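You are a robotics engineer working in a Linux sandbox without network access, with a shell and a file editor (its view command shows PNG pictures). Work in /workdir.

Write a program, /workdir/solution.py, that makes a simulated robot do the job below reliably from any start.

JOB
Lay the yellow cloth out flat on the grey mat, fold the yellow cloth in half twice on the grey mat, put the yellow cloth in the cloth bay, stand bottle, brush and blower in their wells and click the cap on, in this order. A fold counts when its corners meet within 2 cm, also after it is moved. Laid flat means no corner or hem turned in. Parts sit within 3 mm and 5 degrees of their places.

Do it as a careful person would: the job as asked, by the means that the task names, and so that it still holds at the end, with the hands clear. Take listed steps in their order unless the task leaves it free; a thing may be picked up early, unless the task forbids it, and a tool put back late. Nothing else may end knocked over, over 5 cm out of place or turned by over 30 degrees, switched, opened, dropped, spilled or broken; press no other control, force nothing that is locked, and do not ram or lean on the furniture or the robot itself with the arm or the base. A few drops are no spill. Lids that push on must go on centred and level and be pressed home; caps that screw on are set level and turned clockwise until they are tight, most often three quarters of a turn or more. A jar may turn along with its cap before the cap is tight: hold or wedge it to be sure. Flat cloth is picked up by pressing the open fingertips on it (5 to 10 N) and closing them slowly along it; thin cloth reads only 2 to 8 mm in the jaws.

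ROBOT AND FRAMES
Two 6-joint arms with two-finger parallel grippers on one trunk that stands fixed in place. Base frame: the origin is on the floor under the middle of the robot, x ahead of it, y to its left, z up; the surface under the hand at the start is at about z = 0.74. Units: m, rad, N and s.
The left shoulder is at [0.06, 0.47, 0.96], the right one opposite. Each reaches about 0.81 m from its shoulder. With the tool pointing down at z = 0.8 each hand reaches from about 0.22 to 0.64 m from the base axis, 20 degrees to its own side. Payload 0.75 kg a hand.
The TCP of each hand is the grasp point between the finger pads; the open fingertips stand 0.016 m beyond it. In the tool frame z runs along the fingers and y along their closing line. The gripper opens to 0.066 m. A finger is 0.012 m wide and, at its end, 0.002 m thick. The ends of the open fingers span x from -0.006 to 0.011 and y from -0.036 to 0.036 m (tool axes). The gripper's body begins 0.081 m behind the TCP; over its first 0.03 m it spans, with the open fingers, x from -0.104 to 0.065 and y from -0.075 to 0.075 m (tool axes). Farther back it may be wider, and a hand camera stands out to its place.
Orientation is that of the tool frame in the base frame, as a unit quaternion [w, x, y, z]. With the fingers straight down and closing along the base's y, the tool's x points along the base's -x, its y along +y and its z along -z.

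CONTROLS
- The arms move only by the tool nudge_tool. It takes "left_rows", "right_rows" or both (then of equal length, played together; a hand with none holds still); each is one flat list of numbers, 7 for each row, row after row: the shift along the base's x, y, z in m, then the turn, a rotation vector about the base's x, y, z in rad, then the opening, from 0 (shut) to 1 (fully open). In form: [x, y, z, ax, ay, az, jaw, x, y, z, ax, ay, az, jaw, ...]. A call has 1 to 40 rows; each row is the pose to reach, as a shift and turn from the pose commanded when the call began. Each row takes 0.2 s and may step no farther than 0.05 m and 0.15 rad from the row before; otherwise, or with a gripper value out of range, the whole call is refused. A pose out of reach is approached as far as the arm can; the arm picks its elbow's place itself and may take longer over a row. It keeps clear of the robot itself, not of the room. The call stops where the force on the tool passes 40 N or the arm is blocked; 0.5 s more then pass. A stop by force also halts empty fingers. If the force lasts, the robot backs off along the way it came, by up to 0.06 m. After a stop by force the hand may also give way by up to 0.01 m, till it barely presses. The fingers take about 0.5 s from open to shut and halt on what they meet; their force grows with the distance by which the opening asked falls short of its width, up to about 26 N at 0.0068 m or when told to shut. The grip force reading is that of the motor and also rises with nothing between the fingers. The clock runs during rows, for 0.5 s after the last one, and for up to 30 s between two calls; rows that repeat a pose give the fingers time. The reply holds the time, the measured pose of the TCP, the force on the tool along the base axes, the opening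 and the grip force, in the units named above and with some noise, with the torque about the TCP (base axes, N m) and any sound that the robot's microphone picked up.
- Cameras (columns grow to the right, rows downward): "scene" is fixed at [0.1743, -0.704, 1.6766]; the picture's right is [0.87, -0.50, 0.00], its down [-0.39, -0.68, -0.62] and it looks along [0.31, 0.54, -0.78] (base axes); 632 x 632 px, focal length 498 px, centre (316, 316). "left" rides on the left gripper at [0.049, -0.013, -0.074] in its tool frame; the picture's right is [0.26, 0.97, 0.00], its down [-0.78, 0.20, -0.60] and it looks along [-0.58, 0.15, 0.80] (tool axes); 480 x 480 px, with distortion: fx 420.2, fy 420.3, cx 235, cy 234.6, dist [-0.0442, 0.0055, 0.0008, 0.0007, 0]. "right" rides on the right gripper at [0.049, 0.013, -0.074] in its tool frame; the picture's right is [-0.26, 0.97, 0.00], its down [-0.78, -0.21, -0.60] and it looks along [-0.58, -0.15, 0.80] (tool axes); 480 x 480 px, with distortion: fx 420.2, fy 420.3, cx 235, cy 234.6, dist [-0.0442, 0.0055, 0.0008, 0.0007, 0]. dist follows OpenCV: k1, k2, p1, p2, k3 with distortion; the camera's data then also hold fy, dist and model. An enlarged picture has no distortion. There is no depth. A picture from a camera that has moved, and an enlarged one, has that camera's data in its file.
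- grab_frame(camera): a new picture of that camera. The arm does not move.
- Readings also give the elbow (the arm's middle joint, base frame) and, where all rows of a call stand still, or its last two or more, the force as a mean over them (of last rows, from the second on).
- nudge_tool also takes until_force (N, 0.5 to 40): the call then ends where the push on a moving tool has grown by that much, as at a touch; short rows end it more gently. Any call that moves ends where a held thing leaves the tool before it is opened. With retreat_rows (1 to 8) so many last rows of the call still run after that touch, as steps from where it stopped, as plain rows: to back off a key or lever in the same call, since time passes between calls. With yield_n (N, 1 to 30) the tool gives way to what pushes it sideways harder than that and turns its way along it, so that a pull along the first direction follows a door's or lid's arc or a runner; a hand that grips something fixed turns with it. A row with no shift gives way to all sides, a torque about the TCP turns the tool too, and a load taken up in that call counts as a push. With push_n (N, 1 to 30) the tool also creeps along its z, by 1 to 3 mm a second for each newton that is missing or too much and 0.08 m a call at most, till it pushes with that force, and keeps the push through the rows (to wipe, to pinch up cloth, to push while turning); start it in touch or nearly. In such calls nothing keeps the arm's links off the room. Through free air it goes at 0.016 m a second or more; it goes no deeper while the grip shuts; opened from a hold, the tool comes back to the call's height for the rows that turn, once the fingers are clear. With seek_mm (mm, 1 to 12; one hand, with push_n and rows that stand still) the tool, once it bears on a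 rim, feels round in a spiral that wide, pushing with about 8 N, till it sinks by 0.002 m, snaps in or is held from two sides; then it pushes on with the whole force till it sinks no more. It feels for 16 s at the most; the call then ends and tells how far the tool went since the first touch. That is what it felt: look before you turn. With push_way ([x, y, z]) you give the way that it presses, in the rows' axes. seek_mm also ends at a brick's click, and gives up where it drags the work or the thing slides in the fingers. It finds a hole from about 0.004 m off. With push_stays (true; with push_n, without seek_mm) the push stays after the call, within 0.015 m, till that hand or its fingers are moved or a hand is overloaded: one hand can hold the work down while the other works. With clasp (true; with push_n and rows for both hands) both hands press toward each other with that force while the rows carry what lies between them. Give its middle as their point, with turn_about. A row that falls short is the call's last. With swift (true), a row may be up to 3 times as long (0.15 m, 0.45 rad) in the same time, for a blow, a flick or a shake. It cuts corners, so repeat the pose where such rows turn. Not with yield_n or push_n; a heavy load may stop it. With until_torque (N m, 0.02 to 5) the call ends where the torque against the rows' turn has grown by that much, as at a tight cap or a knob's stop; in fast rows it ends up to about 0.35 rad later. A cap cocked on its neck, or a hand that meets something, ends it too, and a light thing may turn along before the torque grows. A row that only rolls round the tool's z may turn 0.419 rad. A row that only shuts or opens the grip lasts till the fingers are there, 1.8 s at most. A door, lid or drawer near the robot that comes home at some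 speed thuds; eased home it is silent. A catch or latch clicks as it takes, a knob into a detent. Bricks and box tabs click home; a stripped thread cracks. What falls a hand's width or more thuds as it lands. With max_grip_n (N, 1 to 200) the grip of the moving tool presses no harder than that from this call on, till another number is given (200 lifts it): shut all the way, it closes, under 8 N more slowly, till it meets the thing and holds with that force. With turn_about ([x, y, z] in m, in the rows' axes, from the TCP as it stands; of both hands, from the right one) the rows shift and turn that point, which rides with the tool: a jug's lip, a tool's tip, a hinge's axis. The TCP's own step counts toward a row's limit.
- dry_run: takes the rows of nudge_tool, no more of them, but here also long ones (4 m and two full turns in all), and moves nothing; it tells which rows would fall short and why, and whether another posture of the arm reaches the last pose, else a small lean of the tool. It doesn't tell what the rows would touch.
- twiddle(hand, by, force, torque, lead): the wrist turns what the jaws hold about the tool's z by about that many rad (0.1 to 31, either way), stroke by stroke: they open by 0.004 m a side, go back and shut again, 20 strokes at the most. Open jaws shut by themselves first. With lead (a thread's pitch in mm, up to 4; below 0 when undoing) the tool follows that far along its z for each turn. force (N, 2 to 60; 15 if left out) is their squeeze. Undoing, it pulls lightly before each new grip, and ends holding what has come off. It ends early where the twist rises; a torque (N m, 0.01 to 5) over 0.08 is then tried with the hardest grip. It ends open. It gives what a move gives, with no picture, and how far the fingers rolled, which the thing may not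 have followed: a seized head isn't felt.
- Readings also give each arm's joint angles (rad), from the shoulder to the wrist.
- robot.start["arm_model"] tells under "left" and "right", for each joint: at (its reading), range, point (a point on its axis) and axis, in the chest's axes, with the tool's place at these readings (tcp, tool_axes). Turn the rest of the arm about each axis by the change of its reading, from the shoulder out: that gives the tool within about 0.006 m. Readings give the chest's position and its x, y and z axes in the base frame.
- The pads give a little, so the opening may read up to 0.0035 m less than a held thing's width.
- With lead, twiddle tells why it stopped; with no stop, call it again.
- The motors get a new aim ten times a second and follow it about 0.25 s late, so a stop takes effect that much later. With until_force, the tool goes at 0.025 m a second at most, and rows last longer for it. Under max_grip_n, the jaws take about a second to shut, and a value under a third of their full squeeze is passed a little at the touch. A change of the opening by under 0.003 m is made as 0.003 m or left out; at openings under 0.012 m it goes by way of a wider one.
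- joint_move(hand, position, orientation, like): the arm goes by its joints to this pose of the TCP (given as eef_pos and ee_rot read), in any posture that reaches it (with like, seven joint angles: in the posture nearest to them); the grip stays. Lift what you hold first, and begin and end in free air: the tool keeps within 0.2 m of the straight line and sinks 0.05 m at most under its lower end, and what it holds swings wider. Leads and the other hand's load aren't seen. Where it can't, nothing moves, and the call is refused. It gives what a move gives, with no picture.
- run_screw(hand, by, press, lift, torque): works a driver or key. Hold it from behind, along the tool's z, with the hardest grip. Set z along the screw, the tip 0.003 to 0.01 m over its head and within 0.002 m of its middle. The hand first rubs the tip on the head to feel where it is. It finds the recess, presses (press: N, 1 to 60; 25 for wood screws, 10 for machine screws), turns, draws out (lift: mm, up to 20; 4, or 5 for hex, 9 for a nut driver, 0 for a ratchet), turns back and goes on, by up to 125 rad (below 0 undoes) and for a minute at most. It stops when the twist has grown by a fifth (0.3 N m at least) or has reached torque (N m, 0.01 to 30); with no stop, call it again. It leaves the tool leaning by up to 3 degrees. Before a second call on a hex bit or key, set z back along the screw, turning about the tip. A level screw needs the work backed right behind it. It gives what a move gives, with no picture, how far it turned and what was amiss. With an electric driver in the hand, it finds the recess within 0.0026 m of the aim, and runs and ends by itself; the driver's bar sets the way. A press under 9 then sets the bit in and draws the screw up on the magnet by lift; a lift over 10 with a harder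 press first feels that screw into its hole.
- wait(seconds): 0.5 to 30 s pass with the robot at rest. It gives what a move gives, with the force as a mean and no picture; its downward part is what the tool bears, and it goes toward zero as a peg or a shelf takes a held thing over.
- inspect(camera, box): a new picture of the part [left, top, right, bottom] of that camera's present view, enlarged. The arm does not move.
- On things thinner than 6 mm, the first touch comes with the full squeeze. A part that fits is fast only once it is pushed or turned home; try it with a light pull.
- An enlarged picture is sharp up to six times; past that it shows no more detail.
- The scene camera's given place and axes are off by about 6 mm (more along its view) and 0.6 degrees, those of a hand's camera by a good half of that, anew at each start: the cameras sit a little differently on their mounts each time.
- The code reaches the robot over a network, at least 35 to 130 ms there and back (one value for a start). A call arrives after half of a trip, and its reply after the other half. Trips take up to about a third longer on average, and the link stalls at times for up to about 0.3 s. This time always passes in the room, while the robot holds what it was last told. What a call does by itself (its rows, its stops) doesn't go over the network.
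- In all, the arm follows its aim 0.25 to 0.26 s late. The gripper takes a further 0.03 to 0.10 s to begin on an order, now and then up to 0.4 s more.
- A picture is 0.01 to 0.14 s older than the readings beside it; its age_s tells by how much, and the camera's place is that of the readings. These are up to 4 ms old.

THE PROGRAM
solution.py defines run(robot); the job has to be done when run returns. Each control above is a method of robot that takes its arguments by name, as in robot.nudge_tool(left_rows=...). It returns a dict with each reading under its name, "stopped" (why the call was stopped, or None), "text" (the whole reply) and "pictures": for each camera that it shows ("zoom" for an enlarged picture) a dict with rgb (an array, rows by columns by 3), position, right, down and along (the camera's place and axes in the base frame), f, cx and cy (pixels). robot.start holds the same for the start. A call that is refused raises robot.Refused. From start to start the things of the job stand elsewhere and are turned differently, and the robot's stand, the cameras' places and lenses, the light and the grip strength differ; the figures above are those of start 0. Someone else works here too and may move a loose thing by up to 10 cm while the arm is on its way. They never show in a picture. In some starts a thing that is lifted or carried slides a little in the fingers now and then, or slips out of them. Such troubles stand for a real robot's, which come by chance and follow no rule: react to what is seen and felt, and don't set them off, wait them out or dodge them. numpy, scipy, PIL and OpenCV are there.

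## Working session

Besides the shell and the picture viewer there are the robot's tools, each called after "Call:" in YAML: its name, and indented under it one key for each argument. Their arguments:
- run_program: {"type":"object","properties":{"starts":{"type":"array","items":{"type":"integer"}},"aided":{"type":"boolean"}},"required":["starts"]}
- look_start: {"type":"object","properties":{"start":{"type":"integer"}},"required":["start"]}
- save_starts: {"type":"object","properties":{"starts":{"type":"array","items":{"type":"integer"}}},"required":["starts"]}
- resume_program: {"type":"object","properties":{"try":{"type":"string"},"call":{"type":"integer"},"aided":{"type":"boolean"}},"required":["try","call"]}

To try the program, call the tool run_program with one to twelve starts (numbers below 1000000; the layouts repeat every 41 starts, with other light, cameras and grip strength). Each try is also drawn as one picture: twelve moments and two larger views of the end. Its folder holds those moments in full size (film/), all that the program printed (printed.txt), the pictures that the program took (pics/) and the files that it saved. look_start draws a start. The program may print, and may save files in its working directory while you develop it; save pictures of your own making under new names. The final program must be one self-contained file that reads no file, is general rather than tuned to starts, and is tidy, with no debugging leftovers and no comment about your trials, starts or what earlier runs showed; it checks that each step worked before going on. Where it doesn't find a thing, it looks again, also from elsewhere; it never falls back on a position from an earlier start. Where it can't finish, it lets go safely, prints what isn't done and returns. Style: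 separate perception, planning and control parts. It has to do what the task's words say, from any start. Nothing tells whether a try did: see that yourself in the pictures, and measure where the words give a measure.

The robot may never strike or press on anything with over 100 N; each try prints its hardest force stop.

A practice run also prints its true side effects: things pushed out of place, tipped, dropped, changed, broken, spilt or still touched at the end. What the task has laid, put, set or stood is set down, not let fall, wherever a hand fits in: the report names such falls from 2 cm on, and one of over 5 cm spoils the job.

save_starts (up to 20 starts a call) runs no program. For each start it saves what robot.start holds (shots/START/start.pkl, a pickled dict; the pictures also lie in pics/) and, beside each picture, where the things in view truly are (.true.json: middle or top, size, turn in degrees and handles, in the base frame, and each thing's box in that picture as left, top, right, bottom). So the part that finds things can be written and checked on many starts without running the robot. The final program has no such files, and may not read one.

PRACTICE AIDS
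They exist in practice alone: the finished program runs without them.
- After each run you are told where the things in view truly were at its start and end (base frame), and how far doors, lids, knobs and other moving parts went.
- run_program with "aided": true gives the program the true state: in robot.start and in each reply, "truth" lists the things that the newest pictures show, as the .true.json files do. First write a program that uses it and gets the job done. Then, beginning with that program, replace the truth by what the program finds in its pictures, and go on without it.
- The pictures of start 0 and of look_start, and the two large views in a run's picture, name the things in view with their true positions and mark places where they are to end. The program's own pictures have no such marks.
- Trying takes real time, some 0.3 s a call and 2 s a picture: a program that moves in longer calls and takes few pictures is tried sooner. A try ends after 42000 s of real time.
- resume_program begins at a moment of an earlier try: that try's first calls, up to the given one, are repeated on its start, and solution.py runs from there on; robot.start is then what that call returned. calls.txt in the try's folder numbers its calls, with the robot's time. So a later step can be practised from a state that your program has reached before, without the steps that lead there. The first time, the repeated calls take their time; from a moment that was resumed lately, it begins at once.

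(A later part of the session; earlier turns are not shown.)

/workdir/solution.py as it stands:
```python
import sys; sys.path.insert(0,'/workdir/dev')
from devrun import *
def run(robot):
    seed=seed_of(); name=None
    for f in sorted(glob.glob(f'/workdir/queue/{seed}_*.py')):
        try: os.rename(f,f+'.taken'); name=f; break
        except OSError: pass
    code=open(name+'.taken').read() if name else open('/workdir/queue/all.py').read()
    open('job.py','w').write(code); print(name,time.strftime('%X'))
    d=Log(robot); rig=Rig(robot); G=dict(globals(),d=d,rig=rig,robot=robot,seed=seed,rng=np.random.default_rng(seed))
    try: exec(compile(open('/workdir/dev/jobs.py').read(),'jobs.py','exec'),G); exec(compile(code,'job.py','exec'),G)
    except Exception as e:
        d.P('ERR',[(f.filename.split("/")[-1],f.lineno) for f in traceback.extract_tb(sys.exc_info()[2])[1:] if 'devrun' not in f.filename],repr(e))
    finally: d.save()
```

View /tmp/a.png

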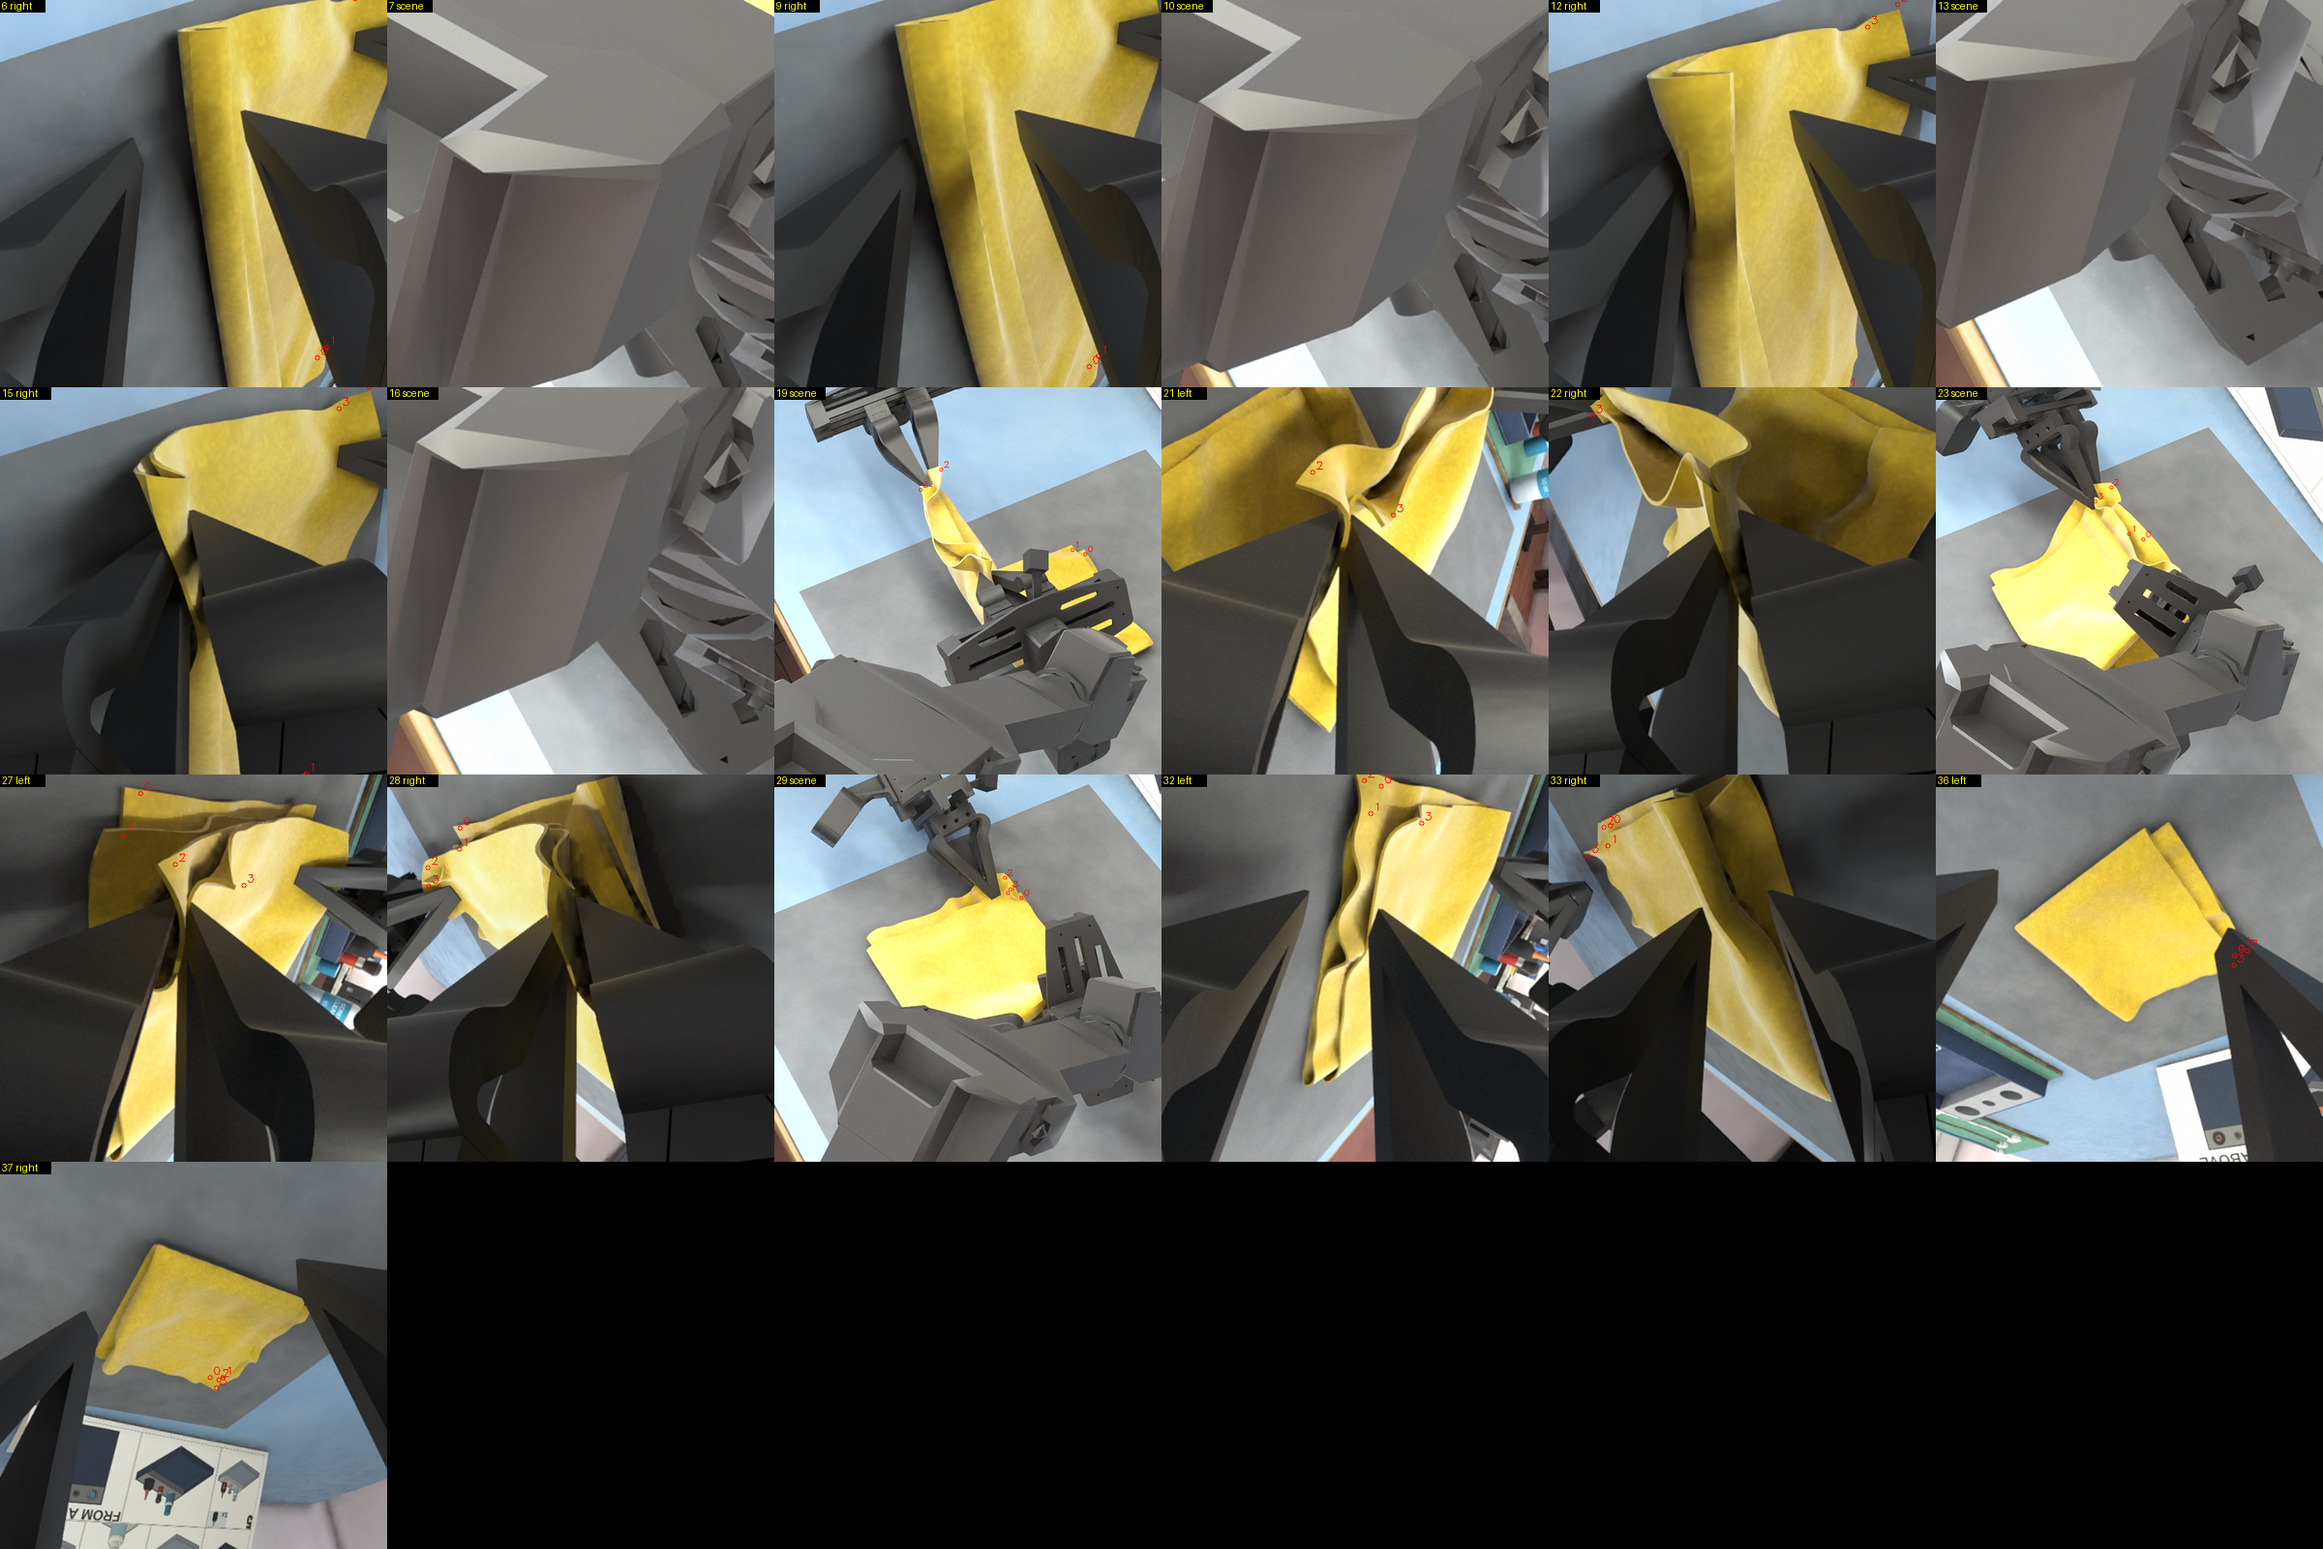

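```bash
cd /workdir; cat src/c_calib.py
```

```text
# ======================================================================================================
# Perception: pictures and calibration
# ======================================================================================================
# Colours as (log R/G, log B/G, log G); only differences between them are used, so light and cast drop out.
COLOURS = {"table": (-0.24, 0.19, 0.0), "mat": (-0.055, 0.025, -0.33), "board": (-0.43, -0.17, -0.2),
           "board side": (-0.05, -0.2, -0.6), "case": (-0.2, 0.35, -0.75), "block": (-0.045, 0.045, 0.0),
           "block side": (-0.045, 0.045, -0.45), "well": (-0.07, 0.08, -0.95)}
COLOUR_SPREAD = np.array([0.09, 0.09, 0.42])


def sample(image, pixels, outside=9.0):
    pixels = np.asarray(pixels, np.float32)
    flat = pixels.reshape(-1, 2)
    width = 4096
    padded = np.zeros((-(-max(len(flat), 1) // width) * width, 2), np.float32)
    padded[:len(flat)] = flat
    values = cv2.remap(image, padded.reshape(-1, width, 2), None, cv2.INTER_LINEAR,
                       borderMode=cv2.BORDER_CONSTANT, borderValue=(outside,) * 4)
    return values.reshape((-1,) + image.shape[2:])[:len(flat)].reshape(pixels.shape[:-1] + image.shape[2:])


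def fill(image, polygon, value):
    cv2.fillPoly(image, [np.round(np.clip(polygon, -3000, 3000) * 16).astype(np.int32)], value, shift=4)


class View:
    """A picture with its camera. `pose` is the camera's true pose as far as it is known."""

    def __init__(self, camera, picture, joints, opening):
        self.camera, self.rgb, self.joints, self.opening = camera, picture["rgb"], joints, opening
        axes = np.column_stack([picture["right"], picture["down"], picture["along"]])
        self.read = Pose(picture["position"], Rotation.from_matrix(axes).as_matrix())
        self.pose = self.read
        self.focal = np.array([picture["f"], picture.get("fy", picture["f"])], float)
        self.centre = np.array([picture["cx"], picture["cy"]], float)
        self.dist = np.array(picture.get("dist", np.zeros(5)), float)
        self.size = np.array(self.rgb.shape[1::-1])

    def colours(self, blur=0.7):
        logs = np.log(cv2.GaussianBlur(self.rgb.astype(np.float32), (0, 0), blur) + 4)
        return np.dstack([logs[..., 0] - logs[..., 1], logs[..., 2] - logs[..., 1], logs[..., 1]])

    def project(self, points, pose=None):
        pose = pose or self.pose
        local = (np.asarray(points) - pose.p) @ pose.r
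        xy = np.clip(local[..., :2] / np.maximum(local[..., 2:], 1e-3), -2, 2)
        x, y, k = xy[..., 0], xy[..., 1], self.dist
        r2 = x * x + y * y
        gain = 1 + r2 * (k[0] + r2 * (k[1] + r2 * k[4]))
        return self.centre + self.focal * np.stack([x * gain + 2 * k[2] * x * y + k[3] * (r2 + 2 * x * x),
                                                    y * gain + k[2] * (r2 + 2 * y * y) + 2 * k[3] * x * y], -1)

    def rays(self, pixels):
        pixels = np.asarray(pixels, float)
        matrix = np.array([[self.focal[0], 0, self.centre[0]], [0, self.focal[1], self.centre[1]], [0, 0, 1]])
        xy = cv2.undistortPoints(pixels.reshape(-1, 1, 2), matrix, self.dist).reshape(pixels.shape)
        return unit(at_height(xy, 1.0) @ self.pose.r.T)

    def on_plane(self, pixels, z):
        rays = self.rays(pixels)
        return self.pose.p + rays * ((z - self.pose.p[2]) / np.minimum(rays[..., 2], -1e-3))[..., None]

    def shows(self, points, margin=0):
        pixels = self.project(points)
        ahead = (np.asarray(points) - self.pose.p) @ self.pose.r[:, 2] > 0.03
        return ahead & np.all((pixels >= margin) & (pixels <= self.size - 1 - margin), -1)

    def edge_normals(self, points, tangents, pose=None):
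        pixels = self.project(points, pose)
        along = unit(self.project(points + 1e-3 * unit(tangents), pose) - pixels)
        return pixels, np.column_stack([-along[:, 1], along[:, 0]])

    def sharpen(self, pixels, normals):
        """Move edge pixels along their normals to the middle of the colour step."""
        steps = np.arange(-2.5, 2.6, 0.25)
        image = cv2.GaussianBlur(self.rgb.astype(np.float32), (0, 0), 0.6)
        lines = sample(image, pixels[:, None] + steps[:, None] * normals[:, None])
        change = lines[:, -3:].mean(1) - lines[:, :3].mean(1)
        slope = np.maximum(((lines[:, 2:] - lines[:, :-2]) * change[:, None]).sum(-1), 0) ** 2 + 1e-6
        return pixels + normals * np.clip(slope @ steps[1:-1] / slope.sum(1), -1, 1)[:, None]


def rectangle(box, z):
    x0, x1, y0, y1 = box
    return np.array([[x0, y0, z], [x1, y0, z], [x1, y1, z], [x0, y1, z]])


def circle(x, y, radius, z, n=24):
    angles = np.linspace(0, 2 * np.pi, n, endpoint=False)
    return np.column_stack([x + radius * np.cos(angles), y + radius * np.sin(angles), np.full(n, z)])


def outline_points(polygon, step):
    """Points along a closed polygon, and its direction at each."""
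    points, tangents = [], []
    for a, b in zip(polygon, np.roll(polygon, -1, 0)):
        n = max(1, int(norm(b - a) / step))
        points.append(a + (np.arange(n)[:, None] + 0.5) / n * (b - a))
        tangents.append(np.tile(b - a, (n, 1)))
    return np.vstack(points), np.vstack(tangents)


def fixture_faces(name, eye):
    """The faces of the mat or of the case on its board that are seen from `eye`, back to front."""
    if name == "mat":
        return [(rectangle((-MAT_HALF, MAT_HALF) * 2, TABLE + 0.0005), "mat")]
    faces = []
    for box, foot, top, colour, side in ((BOARD_BOX, TABLE, BOARD_TOP, "board", "board side"),
                                         (CASE_BOX, BOARD_TOP, CASE_TOP, "case", "case")):
        rim = rectangle(box, top)
        for a, b in zip(rim, np.roll(rim, -1, 0)):
            if np.cross(b - a, UP) @ (eye - a) > 0:
                faces.append((np.array([a, b, at_height(b, foot), at_height(a, foot)]), side))
        faces.append((rim, colour))
    block = rectangle(BLOCK_BOX, CASE_TOP)
    if eye[0] < BLOCK_BOX[0]:
        faces.append((np.vstack([block[[0, 3]], at_height(block[[3, 0]], BAY_FLOOR)]), "block side"))
    faces.append((block, "block"))
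    return faces + [(circle(*well, CASE_TOP), "well") for well in WELLS.values()]


def fixture_edges(view, pose, fixtures, gap):
    """The fixtures' edges as a camera at `pose` should see them: points, directions, colour steps, weights, owners."""
    border = 120
    faces = [(frame(polygon), colour, owner) for owner, (name, frame) in enumerate(fixtures.items())
             for polygon, colour in fixture_faces(name, frame.inv()(pose.p))]
    labels = np.zeros(view.size[::-1] + 2 * border, np.uint8)
    for index, (polygon, _, _) in enumerate(faces):
        bent = np.vstack([np.linspace(a, b, 6) for a, b in zip(polygon, np.roll(polygon, -1, 0))])
        fill(labels, view.project(bent, pose) + border, index + 1)
    colours = np.array([COLOURS["table"]] + [COLOURS[colour] for _, colour, _ in faces])
    found = []
    for index, (polygon, colour, owner) in enumerate(faces):
        if colour in ("case", "block side"):
            continue
        points, tangents = outline_points(polygon, 0.006 if colour in ("block", "well") else 0.01)
        pixels, normals = view.edge_normals(points, tangents, pose)
        keep = ((points - pose.p) @ pose.r[:, 2] > 0.05) & np.all((pixels > -110) & (pixels < view.size + 110), 1)
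        sides = [labels[tuple(np.round(pixels[keep] + border + s * gap * normals[keep]).astype(int).T[::-1])]
                 for s in (1, -1)]
        step = colours[sides[0]] - colours[sides[1]]
        seen = (np.maximum(*sides) == index + 1) & np.any(step != 0, 1)
        weight = 0.3 if colour.startswith("board") else 1.0
        found.append((points[keep][seen], tangents[keep][seen], step[seen], np.full(seen.sum(), weight),
                      np.full(seen.sum(), owner)))
    return [np.concatenate(column) for column in zip(*found)]


def step_match(seen, expected):
    return np.exp(-0.5 * (((seen - expected) / COLOUR_SPREAD) ** 2).sum(-1))


def find_steps(colours, pixels, normals, expected, reach):
    """Search along the normals for the expected colour steps. Gives the pixels, and which were found."""
    offsets = np.arange(-reach - 3, reach + 3.1, 0.5)
    lines = sample(colours, pixels[:, None] + offsets[:, None] * normals[:, None])
    expected = expected[:, None]
    weights = expected / COLOUR_SPREAD ** 2
    slope = ((lines[:, 6:-2] - lines[:, 2:-6]) * weights).sum(-1) / (weights * expected).sum(-1)
    fitting = np.where(step_match(lines[:, 8:] - lines[:, :-8], expected) > 0.1, slope, 0)
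    rows, best = np.arange(len(pixels)), fitting[:, 2:-2].argmax(1) + 2
    before, peak, after = slope[rows, best - 2], slope[rows, best], slope[rows, best + 2]
    found = (fitting[rows, best] > 0.3) & (peak >= before) & (peak >= after)
    shift = offsets[4:-4][best] + np.clip((before - after) / (2 * (before - 2 * peak + after) - 1e-9), -1, 1)
    return pixels + shift[:, None] * normals, found


def aim_roughly(view, pose, fixtures, reach, rolls):
    """Turn the camera's pose so that the fixtures' edges fall near those in the picture."""
    colours = view.colours(1.5)
    points, tangents, expected = (column[::2] for column in fixture_edges(view, pose, fixtures, 4)[:3])
    grid = np.arange(-reach, reach + 1, 4)
    shifts = np.stack(np.meshgrid(grid, grid), -1).reshape(-1, 1, 2)
    best_score, best = 0.0, pose
    for roll in rolls:
        rolled = Pose(pose.p, pose.r @ rot_z(roll))
        pixels, normals = view.edge_normals(points, tangents, rolled)
        seen = sample(colours, pixels + shifts + 4 * normals) - sample(colours, pixels + shifts - 4 * normals)
        scores = np.maximum(0, step_match(seen, expected) - 1.5 * step_match(0, expected)).sum(1)
        if scores.max() > best_score:
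            du, dv = shifts[scores.argmax(), 0] / view.focal
            best_score, best = scores.max(), Pose(pose.p, rolled.r @ rot_exp([dv, -du, 0]))
    return best


def nudged(pose, by):
    return Pose(pose.p + by[:3], pose.r @ rot_exp(by[3:6]))


def numeric_jacobian(function, size, step=1e-5):
    value = function(np.zeros(size))
    return value, np.column_stack([(function(step * e) - value) / step for e in np.eye(size)])


class Calibration:
    """Both arms' errors, the scene camera's error and the places of mat and case, fitted to all pictures."""
    SLOTS = {"left": slice(0, 18), "right": slice(18, 36), "scene": slice(36, 42)}
    FIXTURES = slice(42, 48)
    PRIOR = np.concatenate([ArmModel.PRIOR, ArmModel.PRIOR, [0.007] * 3, [0.008] * 3, [0.03, 0.03, 0.1] * 2])
    UNSTEADINESS = np.array([3e-4] * 3 + [7e-4] * 3)  # of a single picture's pose, beyond the model

    def __init__(self, mat, case):
        """mat and case: rough (x, y, yaw)."""
        self.rough = np.concatenate([mat, case])
        self.sightings, self.finger_sightings = [], []
        self.covariance = np.diag(self.PRIOR ** 2)
        self.adopt(np.zeros(48))

    def adopt(self, errors):
        self.errors = errors
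        self.arm = {hand: ArmModel(hand, errors[self.SLOTS[hand]]) for hand in HANDS}
        self.fixtures = self.frames(errors[self.FIXTURES])
        self.mat, self.case = self.fixtures["mat"], self.fixtures["case"]

    def frames(self, errors):
        places = (self.rough + errors).reshape(2, 3)
        return {name: Pose([x, y, 0], rot_z(yaw)) for name, (x, y, yaw) in zip(("mat", "case"), places)}

    def camera_pose(self, view):
        if view.camera == "scene":
            return nudged(view.read, self.errors[self.SLOTS["scene"]])
        arm = self.arm[view.camera]
        return arm.true_tool(view.joints[view.camera], view.read @ CAMERA_MOUNT[view.camera].inv()) @ arm.mount

    def pose_jacobian(self, view, pose):
        """How the camera's pose and the fixtures' places follow from the errors."""
        jacobian = np.zeros((12, 48))
        jacobian[6:, self.FIXTURES] = np.eye(6)
        own = jacobian[:6, self.SLOTS[view.camera]]
        if view.camera == "scene":
            own[:] = np.eye(6)
            return jacobian
        arm = self.arm[view.camera]
        axes, points, tool = arm_frames(view.camera, view.joints[view.camera] + arm.zeros)
        axes, points = np.vstack([np.eye(3), axes]), np.vstack([points[[0, 0, 0]], points])
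        own[:3, :3], own[:3, 12:15], own[3:, 15:18] = np.eye(3), tool.r, np.eye(3)
        own[:3, 3:12], own[3:, 3:12] = np.cross(axes, pose.p - points).T, (axes @ pose.r).T
        return jacobian

    def edge_residuals(self, view, pose, places, edges):
        """Pixel residuals of found edges, and their Jacobian for the camera's pose and the fixtures' places."""
        local, owners, pixels, normals, weights = edges

        def residuals(by):
            mat, case = self.frames(places + by[6:]).values()
            points = np.where(owners[:, None] == 0, mat(local), case(local))
            return weights * ((view.project(points, nudged(pose, by)) - pixels) * normals).sum(1)
        return numeric_jacobian(residuals, 12)

    def register(self, view):
        """Fit the fixtures to a picture. Gives the fitted pose and places with their information, or None."""
        start = self.camera_pose(view)
        jacobian = self.pose_jacobian(view, start)
        spread = jacobian @ self.covariance @ jacobian.T + np.diag(np.r_[3 * self.UNSTEADINESS, [1e-4] * 6] ** 2)
        relative = np.sqrt(np.diag(spread))
        pose, places, colours = start, self.errors[self.FIXTURES].copy(), view.colours()
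        rough = relative[3:6].max() > 0.007
        if rough:
            rolls = np.radians([-6, -4, -2, 0, 2, 4, 6] if relative[5] > 0.015 else [0])
            pose = aim_roughly(view, pose, self.fixtures, 72 if relative[3:6].max() > 0.015 else 32, rolls)
        stiffness = np.linalg.inv(spread)
        for reach in (14, 10, 6, 3, 2) if rough else (8, 4, 2):
            fixtures = self.frames(places)
            points, tangents, expected, weights, owners = fixture_edges(view, pose, fixtures, 2.5)
            pixels, normals = view.edge_normals(points, tangents, pose)
            pixels, found = find_steps(colours, pixels, normals, expected, reach)
            if found.sum() < 30:
                return None
            if reach <= 3:
                pixels = view.sharpen(pixels, normals)
            local = np.where(owners[:, None] == 0, fixtures["mat"].inv()(points), fixtures["case"].inv()(points))
            edges = [column[found] for column in (local, owners, pixels, normals, weights)]
            scale = max(0.5, reach / 5)
            for _ in range(3):
                residuals, slopes = self.edge_residuals(view, pose, places, edges)
                trust = 1 / (scale ** 2 + residuals ** 2)
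                information = slopes.T @ (trust[:, None] * slopes)
                drift = np.r_[pose.p - start.p, rot_log(start.r.T @ pose.r), places - self.errors[self.FIXTURES]]
                step = -np.linalg.solve(information + stiffness, slopes.T @ (trust * residuals) + stiffness @ drift)
                pose, places = nudged(pose, step), places + step[6:]
        if np.median(np.abs(residuals)) > 0.4 or drift @ stiffness @ drift > 60:
            return None
        slack = np.diag(np.r_[self.UNSTEADINESS, [0] * 6] ** 2)
        return pose, places, np.linalg.solve(np.eye(12) + information @ slack, information)

    def add(self, view):
        """Learn from a picture of the fixtures, and give it its best pose."""
        fit = self.register(view)
        if fit is not None:
            self.sightings.append((view, *fit))
            self.solve()
        view.pose = self.camera_pose(view)
        return fit is not None

    def add_fingers(self, view):
        """Learn where a hand's camera sits from the outline of its open fingers."""
        points, tangents = [], []
        for side in (1, -1):
            for a, b, n in ((0, 1, 24), (1, 2, 8), (3, 4, 20)):
                points.append(np.linspace(FINGER[a], FINGER[b], n + 4)[2:-2] * [1, side, 1])
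                tangents.append(np.tile((FINGER[a] - FINGER[b]) * [1, side, 1] * side, (n, 1)))
        points, tangents = np.vstack(points), np.vstack(tangents)
        grey = cv2.GaussianBlur(view.rgb.astype(np.float32).mean(2), (0, 0), 0.8)
        prior, mount = ArmModel.PRIOR[12:], CAMERA_MOUNT[view.camera]
        errors = self.errors[self.SLOTS[view.camera]][12:].copy()
        for reach in (34, 24, 12, 6, 3):
            pixels, normals = view.edge_normals(points, tangents, nudged(mount, errors))
            offsets = np.arange(-reach - 2, reach + 2.1, 0.5)
            lines = sample(grey, pixels[:, None] + offsets[:, None] * normals[:, None], np.nan)
            rise = np.nan_to_num(lines[:, 4:] - lines[:, :-4])
            best = (rise / (np.nan_to_num(lines[:, :-4], nan=255) + 10) ** 2).argmax(1)
            found = rise[np.arange(len(best)), best] > 8
            pixels = pixels + normals * offsets[2:-2][best][:, None]
            for _ in range(2):
                pixels = view.sharpen(pixels, normals)
            scale = max(0.5, reach / 6)
            for _ in range(4):
                residuals, slopes = numeric_jacobian(
                    lambda by: ((view.project(points, nudged(mount, errors + by)) - pixels) * normals).sum(1), 6)
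                trust = found / (scale ** 2 + residuals ** 2) / 8
                information = slopes.T @ (trust[:, None] * slopes)
                errors -= np.linalg.solve(information + np.diag(prior ** -2.0),
                                          slopes.T @ (trust * residuals) + errors / prior ** 2)
        if (found & (np.abs(residuals) < 0.7)).sum() >= 50:
            self.finger_sightings.append((view.camera, errors, information))
            self.solve()

    def solve(self):
        for _ in range(3):
            normal, gradient = np.diag(self.PRIOR ** -2.0), self.errors / self.PRIOR ** 2
            for view, fitted, places, information in self.sightings:
                pose = self.camera_pose(view)
                jacobian = self.pose_jacobian(view, pose)
                miss = np.r_[pose.p - fitted.p, rot_log(fitted.r.T @ pose.r), self.errors[self.FIXTURES] - places]
                trust = 1.0 if view is self.sightings[-1][0] else 1 / (1 + miss @ information @ miss / 30)
                normal = normal + trust * jacobian.T @ information @ jacobian
                gradient = gradient + trust * jacobian.T @ information @ miss
            for hand, errors, information in self.finger_sightings:
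                slot = slice(self.SLOTS[hand].start + 12, self.SLOTS[hand].stop)
                normal[slot, slot] += information
                gradient[slot] += information @ (self.errors[slot] - errors)
            self.covariance = np.linalg.inv(normal)
            self.adopt(self.errors - self.covariance @ gradient)
        for view, *_ in self.sightings:
            view.pose = self.camera_pose(view)

    def doubt(self, hand, point):
        """The standard error of the hand's place near a point, relative to the case."""
        q = self.arm[hand].joints(Pose(point, tool_turn(bearing(point - SHOULDER[hand]), 0.3)))
        if q is None:
            return np.inf
        axes, points, _ = arm_frames(hand, q)
        axes, points = np.vstack([np.eye(3), axes]), np.vstack([points[[0, 0, 0]], points])
        jacobian = np.zeros((3, 48))
        jacobian[:, self.SLOTS[hand]][:, :12] = np.hstack([np.eye(3), np.cross(axes, point - points).T])
        jacobian[:, 45:48] = -np.column_stack([np.eye(3)[:, :2], np.cross(UP, point - self.case.p)])
        return np.sqrt(np.trace(jacobian @ self.covariance @ jacobian.T))


def robot_mask(view, arms):
    """Pixels that the robot itself may cover."""
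    mask = np.zeros(view.size[::-1], np.uint8)
    for hand in HANDS:
        if hand == view.camera:
            tool = view.pose @ arms[hand].mount.inv()
            inward = np.array([0, (JAW_SPAN - view.opening[hand]) / 2 + 0.001, 0])
            hull = np.vstack([FINGER + [0, 0, 0.002], [[0.035, 0.036, -0.05], [0.035, 0.08, -0.06],
                                                       [-0.03, 0.037, -0.06], [-0.03, 0.08, -0.06]]]) - inward
            for side in (1, -1):
                points = hull * [1, side, 1]
                pairs = np.linspace(points[:, None], points[None], 8).reshape(-1, 3)
                pairs = tool(pairs)[(tool(pairs) - view.pose.p) @ view.pose.r[:, 2] > 0.01]
                fill(mask, cv2.convexHull(view.project(pairs).astype(np.float32))[:, 0], 1)
            mask = cv2.dilate(mask, np.ones((5, 5), np.uint8))
            continue
        for centre, radius in zip(*robot_balls(arms[hand], view.joints[hand])):
            depth = (centre - view.pose.p) @ view.pose.r[:, 2]
            if depth > 0.05:
                pixel = tuple(int(v) for v in np.clip(view.project(centre), -5000, 5000))
                cv2.circle(mask, pixel, int(1.1 * radius * view.focal[0] / depth) + 2, 1, -1)
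    return mask > 0


# Balls (x, y, z, radius) that cover a gripper, in its tool frame.
GRIPPER_BALLS = np.array(
    [[0.004, y, 0.006, 0.011] for y in (-0.034, -0.017, 0, 0.017, 0.034)]
    + [[0.002, y, -0.015, 0.016] for y in (-0.038, 0, 0.038)] + [[0, y, -0.045, 0.024] for y in (-0.044, 0, 0.044)]
    + [[0, y, -0.088, 0.032] for y in (-0.05, 0, 0.05)] + [[0.047, y, -0.09, 0.02] for y in (-0.013, 0.013)]
    + [[-0.045, 0, -0.11, 0.028], [-0.078, -0.012, -0.108, 0.028], [-0.078, 0.012, -0.108, 0.028],
       [0, 0, -0.13, 0.042], [0, 0, -0.165, 0.04]])
FINGER_BALLS = 11  # so many of them, the first, cover the fingers


def robot_balls(arm, q):
    """Centres and radii of balls that cover an arm; the gripper's come first."""
    _, points, tool = arm_frames(arm.hand, q + arm.zeros)
    shoulder, elbow, wrist = points[0], points[2], points[3]
    centres = np.vstack([tool(GRIPPER_BALLS[:, :3]), np.linspace(wrist, elbow, 8), np.linspace(elbow, shoulder, 8),
                         shoulder - np.outer([0.06, 0.12], UP)])
    return arm.base(centres), np.r_[GRIPPER_BALLS[:, 3], [0.045] * 8, [0.05] * 8, 0.08, 0.11]


def table_colour(colours):
    """The commonest bluish colour among samples from the table's plane."""
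    bluish = colours[(colours[:, 1] - colours[:, 0] > 0.15) & (colours[:, 1] > -0.05) & (colours[:, 2] < 8)]
    bluish = bluish[::max(1, len(bluish) // 1500)]
    if len(bluish) < 20:
        return None
    bluish = bluish[bluish[:, 2] > np.percentile(bluish[:, 2], 90) - 0.55]
    near = norm(bluish[:, None, :2] - bluish[None, :, :2]) < 0.05
    return np.median(bluish[near[near.sum(1).argmax()]], 0)


def find_fixtures(views, arms):
    """Rough (x, y, yaw) of the mat and the case from pictures, by matching top views; None if either is not seen."""
    cell, corner, shape = 0.01, np.array([-0.1, -1.1]), (120, 190)
    ground = at_height(corner + cell * np.stack(np.indices(shape), -1), BOARD_TOP)
    names = ("table", "mat", "board", "case")
    votes = np.zeros(shape + (len(names),), np.float32)
    seen = np.zeros(shape, np.float32)
    for view in views:
        pixels = view.project(ground)
        clear = view.shows(ground) & (sample(robot_mask(view, arms).astype(np.float32), pixels) < 0.5)
        clear &= ground[..., 0] > PLATFORM_FRONT
        colours = sample(view.colours(1.2), pixels)
        table = table_colour(colours[clear])
        if table is None:
            continue
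        for k, name in enumerate(names):
            miss = (colours - table - np.subtract(COLOURS[name], COLOURS["table"])) / [0.08, 0.08, 0.35]
            votes[..., k] += clear * np.exp(-0.5 * (miss ** 2).sum(-1))
        seen += clear
    votes /= np.maximum(seen, 1)[..., None]
    local = at_height(cell * (np.stack(np.indices((59, 59)), -1) - 29), 0.0)
    places = []
    for name, yaws in (("mat", np.arange(-45, 45, 3)), ("case", np.arange(-180, 180, 4))):
        best = (0.0, None)
        for yaw in np.radians(yaws):
            x, y = (local @ rot_z(yaw))[..., :2].transpose(2, 0, 1)

            def inside(box, grow=0.0):
                return (x > box[0] - grow) & (x < box[1] + grow) & (y > box[2] - grow) & (y < box[3] + grow)
            pattern = np.zeros(local.shape[:2] + (len(names),), np.float32)
            if name == "mat":
                box = (-MAT_HALF, MAT_HALF) * 2
                pattern[inside(box, 0.03)], pattern[inside(box)] = (1, -1, 0, 0), (-1, 1, -1, -1)
            else:
                pattern[inside(BOARD_BOX, 0.02)], pattern[inside(BOARD_BOX)] = (0.3, 0, -1, 0), (-1, -1, 2, -1)
                pattern[inside(CASE_BOX)], pattern[inside(BLOCK_BOX)] = (-0.5, -0.5, -2, 2), (-0.5, 1, -1, -1)
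            scores = cv2.matchTemplate(votes, pattern, cv2.TM_CCORR) / np.maximum(pattern, 0).sum()
            if scores.max() > best[0]:
                index = np.array(np.unravel_index(scores.argmax(), scores.shape))
                best = (scores.max(), np.r_[corner + cell * (index + 29), yaw])
        if best[0] < 0.1:
            return None
        places.append(best[1])
    return places
```

```bash
cd /workdir; cat src/d_cloth.py; cat dev/lib.py; grep -n "^def \|^class " dev/exp.py; cat dev/mock.py
```

```text
# ======================================================================================================
# Perception: the leaflet and the cloth
# ======================================================================================================
def ground_grid(corner, shape, cell, z):
    return at_height(np.asarray(corner) + cell * np.stack(np.indices(shape), -1), z)


def top_view(view, ground, arms):
    """The colours that a picture has at these points, and where it shows them unhidden by the robot."""
    pixels = view.project(ground)
    clear = view.shows(ground, 2) & (sample(robot_mask(view, arms).astype(np.float32), pixels) < 0.01)
    return sample(view.colours(), pixels), clear


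def find_leaflet(views, calibration):
    """The frame at the middle of the leaflet's foot, with x into the leaflet; None if it is not seen."""
    cell, corner, shape = 0.005, np.array([-0.05, -0.6]), (120, 240)
    ground = calibration.mat(ground_grid(corner, shape, cell, TABLE))
    white, seen = np.zeros(shape, np.float32), np.zeros(shape, np.float32)
    for view in views:
        colours, clear = top_view(view, ground, calibration.arm)
        table = table_colour(colours[clear])
        if table is not None:
            red, blue, light = (colours - table).transpose(2, 0, 1)
            white += clear & (red > 0.1) & (blue < -0.1) & (blue > -0.6) & (light > 0.05)
            seen += clear
    white /= np.maximum(seen, 1)
    local = ground_grid(-cell * np.array([20, 52]), (41, 105), cell, 0.0)
    best = (0.25, None)
    for yaw in np.radians(np.arange(-24, 25, 1.0)):
        x, y = (local @ rot_z(yaw))[..., :2].transpose(2, 0, 1)
        pattern = np.where((x > -0.02) & (x < 0.015) & (np.abs(y) < LEAFLET_HALF + 0.03), -1.0, 0.0)
        pattern[(x > 0) & (x < 0.015) & (np.abs(y) < LEAFLET_HALF)] = 1
        scores = cv2.matchTemplate(white, pattern.astype(np.float32), cv2.TM_CCORR) / (pattern > 0).sum()
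        if scores.max() > best[0]:
            index = np.array(np.unravel_index(scores.argmax(), scores.shape))
            best = (scores.max(), calibration.mat @ Pose(at_height(corner + cell * (index + [20, 52]), 0.0), rot_z(yaw)))
    return best[1]


class Tip:
    """A point where the cloth's outline turns sharply; `angles` are taken over 12, 30 and 70 mm of the outline."""

    def __init__(self, index, point, out, angles):
        self.index, self.point, self.out, self.angles = index, point, out, angles
        near, middle, far = np.degrees(angles)
        self.square = near < 125 and abs(middle - 90) < 22 and far > 65
        sharp = np.clip((150 - near) / 45, 0.1, 1)
        self.score = sharp * np.clip((135 - middle) / 35, 0.05, 1) * np.clip((150 - far) / 50, 0.2, 1)


class Outline:
    """The cloth's outline on a level plane: what is yellow in every picture that shows it."""
    CELL, CORNER, SHAPE = 0.002, np.array([0.17, -0.75]), (360, 720)

    def __init__(self, views, calibration, z=TABLE + 0.002):
        ground = ground_grid(self.CORNER, self.SHAPE, self.CELL, z)
        on_table = calibration.mat.inv()(ground)[..., 0] > -MAT_HALF - 0.018
        seen, cloth, vivid = np.zeros(self.SHAPE, bool), on_table, np.zeros(self.SHAPE, bool)
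        for view in views:
            colours, clear = top_view(view, ground, calibration.arm)
            red, blue = colours[..., 0], colours[..., 1]
            yellow = (blue < -0.36) & (red > -0.08) & (red < 0.45)
            seen, cloth, vivid = seen | clear, cloth & (yellow | ~clear), vivid | (clear & yellow & (blue < -0.7))
        labels, count = ndimage.label(ndimage.binary_closing(cloth & seen))
        sizes = ndimage.sum(vivid, labels, np.arange(1, count + 1))
        self.found = count > 0 and sizes.max() > 25
        if not self.found:
            return
        self.mask = ndimage.binary_fill_holes(labels == sizes.argmax() + 1)
        self.area = self.mask.sum() * self.CELL ** 2
        self.centre = ground[self.mask].mean(0)
        contours = cv2.findContours(self.mask.astype(np.uint8), cv2.RETR_EXTERNAL, cv2.CHAIN_APPROX_NONE)[0]
        cells = max(contours, key=len)[:, 0, ::-1]
        rim = ndimage.gaussian_filter1d(cells.astype(float), 0.8, axis=0, mode="wrap")
        lengths = np.r_[0, np.cumsum(norm(np.diff(np.vstack([rim, rim[:1]]), axis=0)))]
        rim = resample(np.vstack([rim, rim[:1]]), np.interp(np.arange(0, lengths[-1], 1.0), lengths, np.arange(len(lengths))))
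        self.known = ~ndimage.binary_dilation(~seen, iterations=3)[tuple(np.round(rim).astype(int).T)]
        self.points = at_height(self.CORNER + self.CELL * rim, TABLE)
        self.angles = [self.inner_angles(reach) for reach in (0.012, 0.03, 0.07)]
        self.tips = self.find_tips()

    def inner_angles(self, reach):
        steps = int(round(reach / self.CELL))
        back, on = (unit(np.roll(self.points, s, 0) - self.points) for s in (steps, -steps))
        return np.arctan2(np.cross(on, back)[:, 2], (on * back).sum(1)) % (2 * np.pi), back, on

    def tip_at(self, index):
        _, back, on = self.angles[1]
        return Tip(index, self.points[index], -unit(back[index] + on[index]), [angles[0][index] for angles in self.angles])

    def find_tips(self):
        near, middle, _ = (angles[0] for angles in self.angles)
        turn = near + 0.5 * middle
        clear = ndimage.minimum_filter1d(self.known, 7, mode="wrap")
        peaks = (turn == ndimage.minimum_filter1d(turn, 17, mode="wrap")) & (near < 2.55) & (middle < 2.6) & clear
        return [self.tip_at(index) for index in np.flatnonzero(peaks)]

    def tip_near(self, point):
        """The best tip near a point, or else the nearest place on the outline."""
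        near = [tip for tip in self.tips if norm(tip.point - at_height(point, TABLE)) < 0.04]
        return max(near, key=lambda tip: tip.score) if near else self.tip_at(norm(self.points - point).argmin())

    def gaps(self):
        """The middle of each stretch of the outline that no picture showed, the longest first."""
        labels, count = ndimage.label(~self.known)
        stretches = sorted((self.points[labels == k + 1] for k in range(count)), key=len, reverse=True)
        return [stretch.mean(0) for stretch in stretches if len(stretch) > 4]

    def between(self, a, b):
        """The outline from tip a to tip b, counter-clockwise."""
        return np.roll(self.points, -a.index, 0)[:(b.index - a.index) % len(self.points) + 1]


class Sheet:
    """Four straight edges fitted to an outline. Corners: near right, far right, far left, near left."""

    def __init__(self, outline):
        points = outline.points[outline.known]
        box = at_height(cv2.boxPoints(cv2.minAreaRect(points[:, :2].astype(np.float32))), TABLE)
        corners = box[np.argsort([bearing(corner - box.mean(0)) for corner in box])]
        for _ in range(3):
            starts, ways = corners, unit(np.roll(corners, -1, 0) - corners)
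            offsets = np.einsum("nkj,kj->nk", points[:, None] - starts, np.cross(ways, UP))
            owner, lines = np.abs(offsets).argmin(1), []
            for k in range(4):
                side = points[owner == k] if (owner == k).sum() > 5 else np.roll(corners, -k, 0)[:2]
                vx, vy, x, y = cv2.fitLine((side[:, :2] * 1000).astype(np.float32), cv2.DIST_HUBER, 1.5, 0.01, 0.001)[:, 0]
                lines.append(np.cross([x / 1000, y / 1000, 1], [vx, vy, 0]))
            meetings = np.cross(np.roll(lines, 1, 0), lines)
            if np.abs(meetings[:, 2]).min() > 0.5:
                corners = at_height(meetings[:, :2] / meetings[:, 2:], TABLE)
        self.corners, self.centre = corners, corners.mean(0)
        self.sides = norm(np.roll(corners, -1, 0) - corners)  # right, far, left, near
        self.across = unit(corners[2] + corners[3] - corners[0] - corners[1])
        self.ahead = np.cross(self.across, UP)
        self.ragged = np.abs(offsets).min(1).max()  # the outline's largest departure from the edges
        self.blunt = np.array([norm(points - corner).min() for corner in corners])  # what each corner lacks

    def size_error(self, deep, wide):
        return np.abs(self.sides - [deep, wide, deep, wide]).max()


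class Square:
    """The square that the whole cloth would cover, laid along as much of the outline as it can be."""

    def __init__(self, outline, trusted=np.zeros(3)):
        """The edge that faces the direction `trusted` is preferred."""
        points, best = outline.points[outline.known] - outline.centre, (-np.inf,)
        middles = np.arange(-0.08, 0.08, 0.001)
        for yaw in np.radians(np.arange(-45, 45, 1.0)):
            axes, support, middle = rot_z(yaw).T[:2], 0.0, outline.centre
            for axis in axes:
                along = points @ axis - middles[:, None]
                beyond = np.abs(along) - CLOTH_SIDE / 2 + 0.002
                scores = (np.exp(-(beyond / 0.005) ** 2) * (1 + 0.3 * np.sign(along) * (axis @ trusted))
                          - np.clip(beyond / 0.008 - 1, 0, 1)).sum(1)
                support, middle = support + scores.max(), middle + middles[scores.argmax()] * axis
            best = max(best, (support, yaw, middle), key=lambda option: option[0])
        self.support = best[0] * outline.CELL / (4 * CLOTH_SIDE)  # the share of its rim that the outline follows
        self.pose = Pose(at_height(best[2], TABLE), rot_z(best[1]))
        self.corners = self.pose(CLOTH_SIDE / 2 * np.array([[-1, -1, 0], [1, -1, 0], [1, 1, 0], [-1, 1, 0]]))
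        self.rim = np.linspace(self.corners, np.roll(self.corners, -1, 0), 16, endpoint=False).transpose(1, 0, 2).reshape(-1, 3)
        self.lack = norm(self.rim[:, None] - outline.points).min(1)  # how far each place on the rim is from the cloth
import os,glob,pickle,sys,json
os.environ.setdefault('OMP_NUM_THREADS','1'); os.environ.setdefault('OPENBLAS_NUM_THREADS','1')
for _f in sorted(glob.glob('/workdir/src/*.py')): exec(compile(open(_f).read(),_f,'exec'))
np.set_printoptions(precision=4,suppress=True,linewidth=170)
from montage import montage
def rd_joints(r):
    return {h:np.array(r[h+'_joint angles'])[[0,1,3,4,5,6]]*[SIDE[h],1,1,SIDE[h],1,SIDE[h]] for h in HANDS}
def mkview(cam,pic,r): return View(cam,pic,rd_joints(r),{h:r[h+'_opening'] for h in HANDS})
def shot(i):
    s=pickle.load(open(f'/workdir/shots/{i}/start.pkl','rb')); T={}
    for c in ['scene','left','right']:
        for x in json.load(open(f'/workdir/shots/{i}/pics/000_{c}.true.json'))['things']: T[x['name']]=x
    return {c:mkview(c,s['pictures'][c],s) for c in s['pictures']},T
SHOTS=list(range(46))+[82,83,1000,2001]
def load_log(run):
    L=pickle.load(open(f'/workdir/runs/{run}/log.pkl','rb'))
    for e in L:
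        v=View.__new__(View); v.__dict__.update(e['view']); v.pose=Pose(*v.pose); v.read=Pose(*v.read); e['v']=v
    return L
def load_cal(seed):
    rough,err,cov,bay,pic,_=pickle.load(open(f'/workdir/dev/cal_{seed}.pkl','rb')); cal=Calibration(rough[:3],rough[3:]); cal.adopt(err); cal.covariance=cov; cal.bay=bay; return cal
5:class Dev:
65:def at_tip(point,turn): return Pose(point-turn@TIP,turn)
66:def seed_of():
68:def pinch_turn(rig,h,g,closing,slop=(0,.2,-.2,.4,-.4,.6,-.6,.8,-.8)):
79:def pinch(d,h,g,R,jaw=.6,n=6,look=False,rows=8):
88:def turn_for(rig,h,g,facing,slop=(0,.2,-.2,.4,-.4,.6,-.6,.8,-.8,1.1,-1.1)):
97:def pinch2(d,G,jaw=.6,n=6,look=False,rows=8):
105:def wend(rig,h,poses):
112:def r3(x): return (np.array(x)*1000).round().astype(int).tolist()
114:def park(rig,h): return rig.arm(h).joints(Pose([.36,-.42*SIDE[h],1.05],tool_turn(0,0)))
117:def holdp(rig,h,p,facing,t=.3):
122:def gap(rig): return norm(rig.tip('left')-rig.tip('right'))
123:def in_tool(d,h,k): return r3(d.rig.tool(h).inv()(d.cloth()[0][k])-TIP)
124:def lay_curve(n=8,p=1.45):
126:def tilted(rig,h,p,facing,t=0.):
131:def lean(R,direction,angle):
134:def pinch3(d,G,jaw,n=6,look=False,rows=4):
144:def hold(rig,h,p,facing,ln=(0,0,0)):
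151:def pinch4(d,G,jaw,n=6,look=False,rows=4,shift=None):
163:class Cyl:
168:def true_parts(d):
174:def leaning(f,ln): return rot_exp(np.cross(ln,UP))@tool_turn(f)
175:def hold2(rig,h,p,f,ln=np.zeros(3),margin=.012,opening=.025):
181:def arc(rig,h,e,f0,f1,height,l0,n=10):
184:def lean_of(R): v=at_height(R[:,2],0); return unit(v)*np.arcsin(min(1,norm(v)))
185:def lay(rig,h,e,way,f,length,travel,l1,p=1.8,n=8,z0=None):
"""kinematic stand-in for the robot: python mock.py START [file]"""
import sys,os,runpy; from copy import deepcopy; sys.path.insert(0,'/workdir/dev')
from lib import *
class Mock:
    class Refused(Exception): pass
    def __init__(s,seed):
        s.start=pickle.load(open(f'/workdir/shots/{seed}/start.pkl','rb')); V,s.T=shot(seed)
        s.start['truth']=list(s.T.values()); s.r={k:v for k,v in s.start.items() if k!='pictures'}
        s.q=rd_joints(s.start); s.held={}; s.t=0; s.n=0
        for h in HANDS: s.r[h+'_opening']=.066
    def reply(s,pics=None):
        r=dict(s.r); r['clock']=s.t; r['stopped']=None; r['pictures']=pics or {}; r['truth']=deepcopy(list(s.T.values())); s.n+=1
        for h in HANDS:
            q=s.q[h]*[SIDE[h],1,1,SIDE[h],1,SIDE[h]]; r[h+'_joint angles']=list(np.insert(q,2,0))
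        return r
    def nudge_tool(s,**k):
        n=0
        for h in HANDS:
            if h+'_rows' not in k: continue
            rows=np.array(k[h+'_rows']).reshape(-1,7); assert 1<=len(rows)<=40; assert n in (0,len(rows)); n=len(rows)
            P0=forward(h,s.q[h]); last=P0
            for row in rows:
                P=Pose(P0.p+row[:3],rot_exp(row[3:6])@P0.r); g=last.gap(P); assert g[0]<=.0505 and g[1]<=.151,('row too long',g); last=P
                q=inverse(h,P,s.q[h])
                if q is not None: s.q[h]=q
                else: print('mock: out of reach',h,P.p)
            C=s.T['yellow cloth']['own_corners']; tip=forward(h,s.q[h])(TIP)
            if rows[-1,6]<.02 and h not in s.held: s.held[h]=int(norm(np.array(C)-tip).argmin())
            if rows[-1,6]>.1: s.held.pop(h,None)
            if h in s.held: C[s.held[h]]=list(tip)
            s.r[h+'_opening']=max(.066*rows[-1,6],.003)
        s.t+=n*.2+.5
        return s.reply()
    def wait(s,seconds): s.t+=seconds; return s.reply()
    def grab_frame(s,camera):
        p=dict(s.start['pictures'][camera]); 
        if camera!='scene':
            P=forward(camera,s.q[camera])@CAMERA_MOUNT[camera]; p.update(position=P.p,right=P.r[:,0],down=P.r[:,1],along=P.r[:,2],rgb=p['rgb']*0+90)
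            v=View(camera,p,s.q,None)
            if getattr(s,"rig",None): v.pose=s.rig.calibration.camera_pose(v)
            img=np.ascontiguousarray(p['rgb']); C=np.array(s.poly if getattr(s,'poly',None) is not None else s.T['yellow cloth']['own_corners']); C=at_height(C,TABLE); C=C[np.argsort([bearing(c-C.mean(0)) for c in C])]
            pts=np.vstack([np.linspace(a,b,12) for a,b in zip(C,np.roll(C,-1,0))]); fill(img,v.project(pts),(200,170,30)); p['rgb']=img
        return s.reply({camera:p})
    def inspect(s,camera,box): return Mock.grab_frame(s,camera)
if __name__=='__main__':
    import traceback
    for seed in sys.argv[1].split(','):
        d=f'/tmp/mock_start{seed}'; os.makedirs(d,exist_ok=True); os.chdir(d); m=Mock(int(seed)); os.environ['MOCK']='1'
        print('== start',seed)
        try: runpy.run_path(sys.argv[2] if len(sys.argv)>2 else '/workdir/solution.py')['run'](m)
        except Exception: print([(f.filename.split("/")[-1],f.lineno) for f in traceback.extract_tb(sys.exc_info()[2])[1:]],repr(sys.exc_info()[1]))
        print('sim',round(m.t),'calls',m.n)
```

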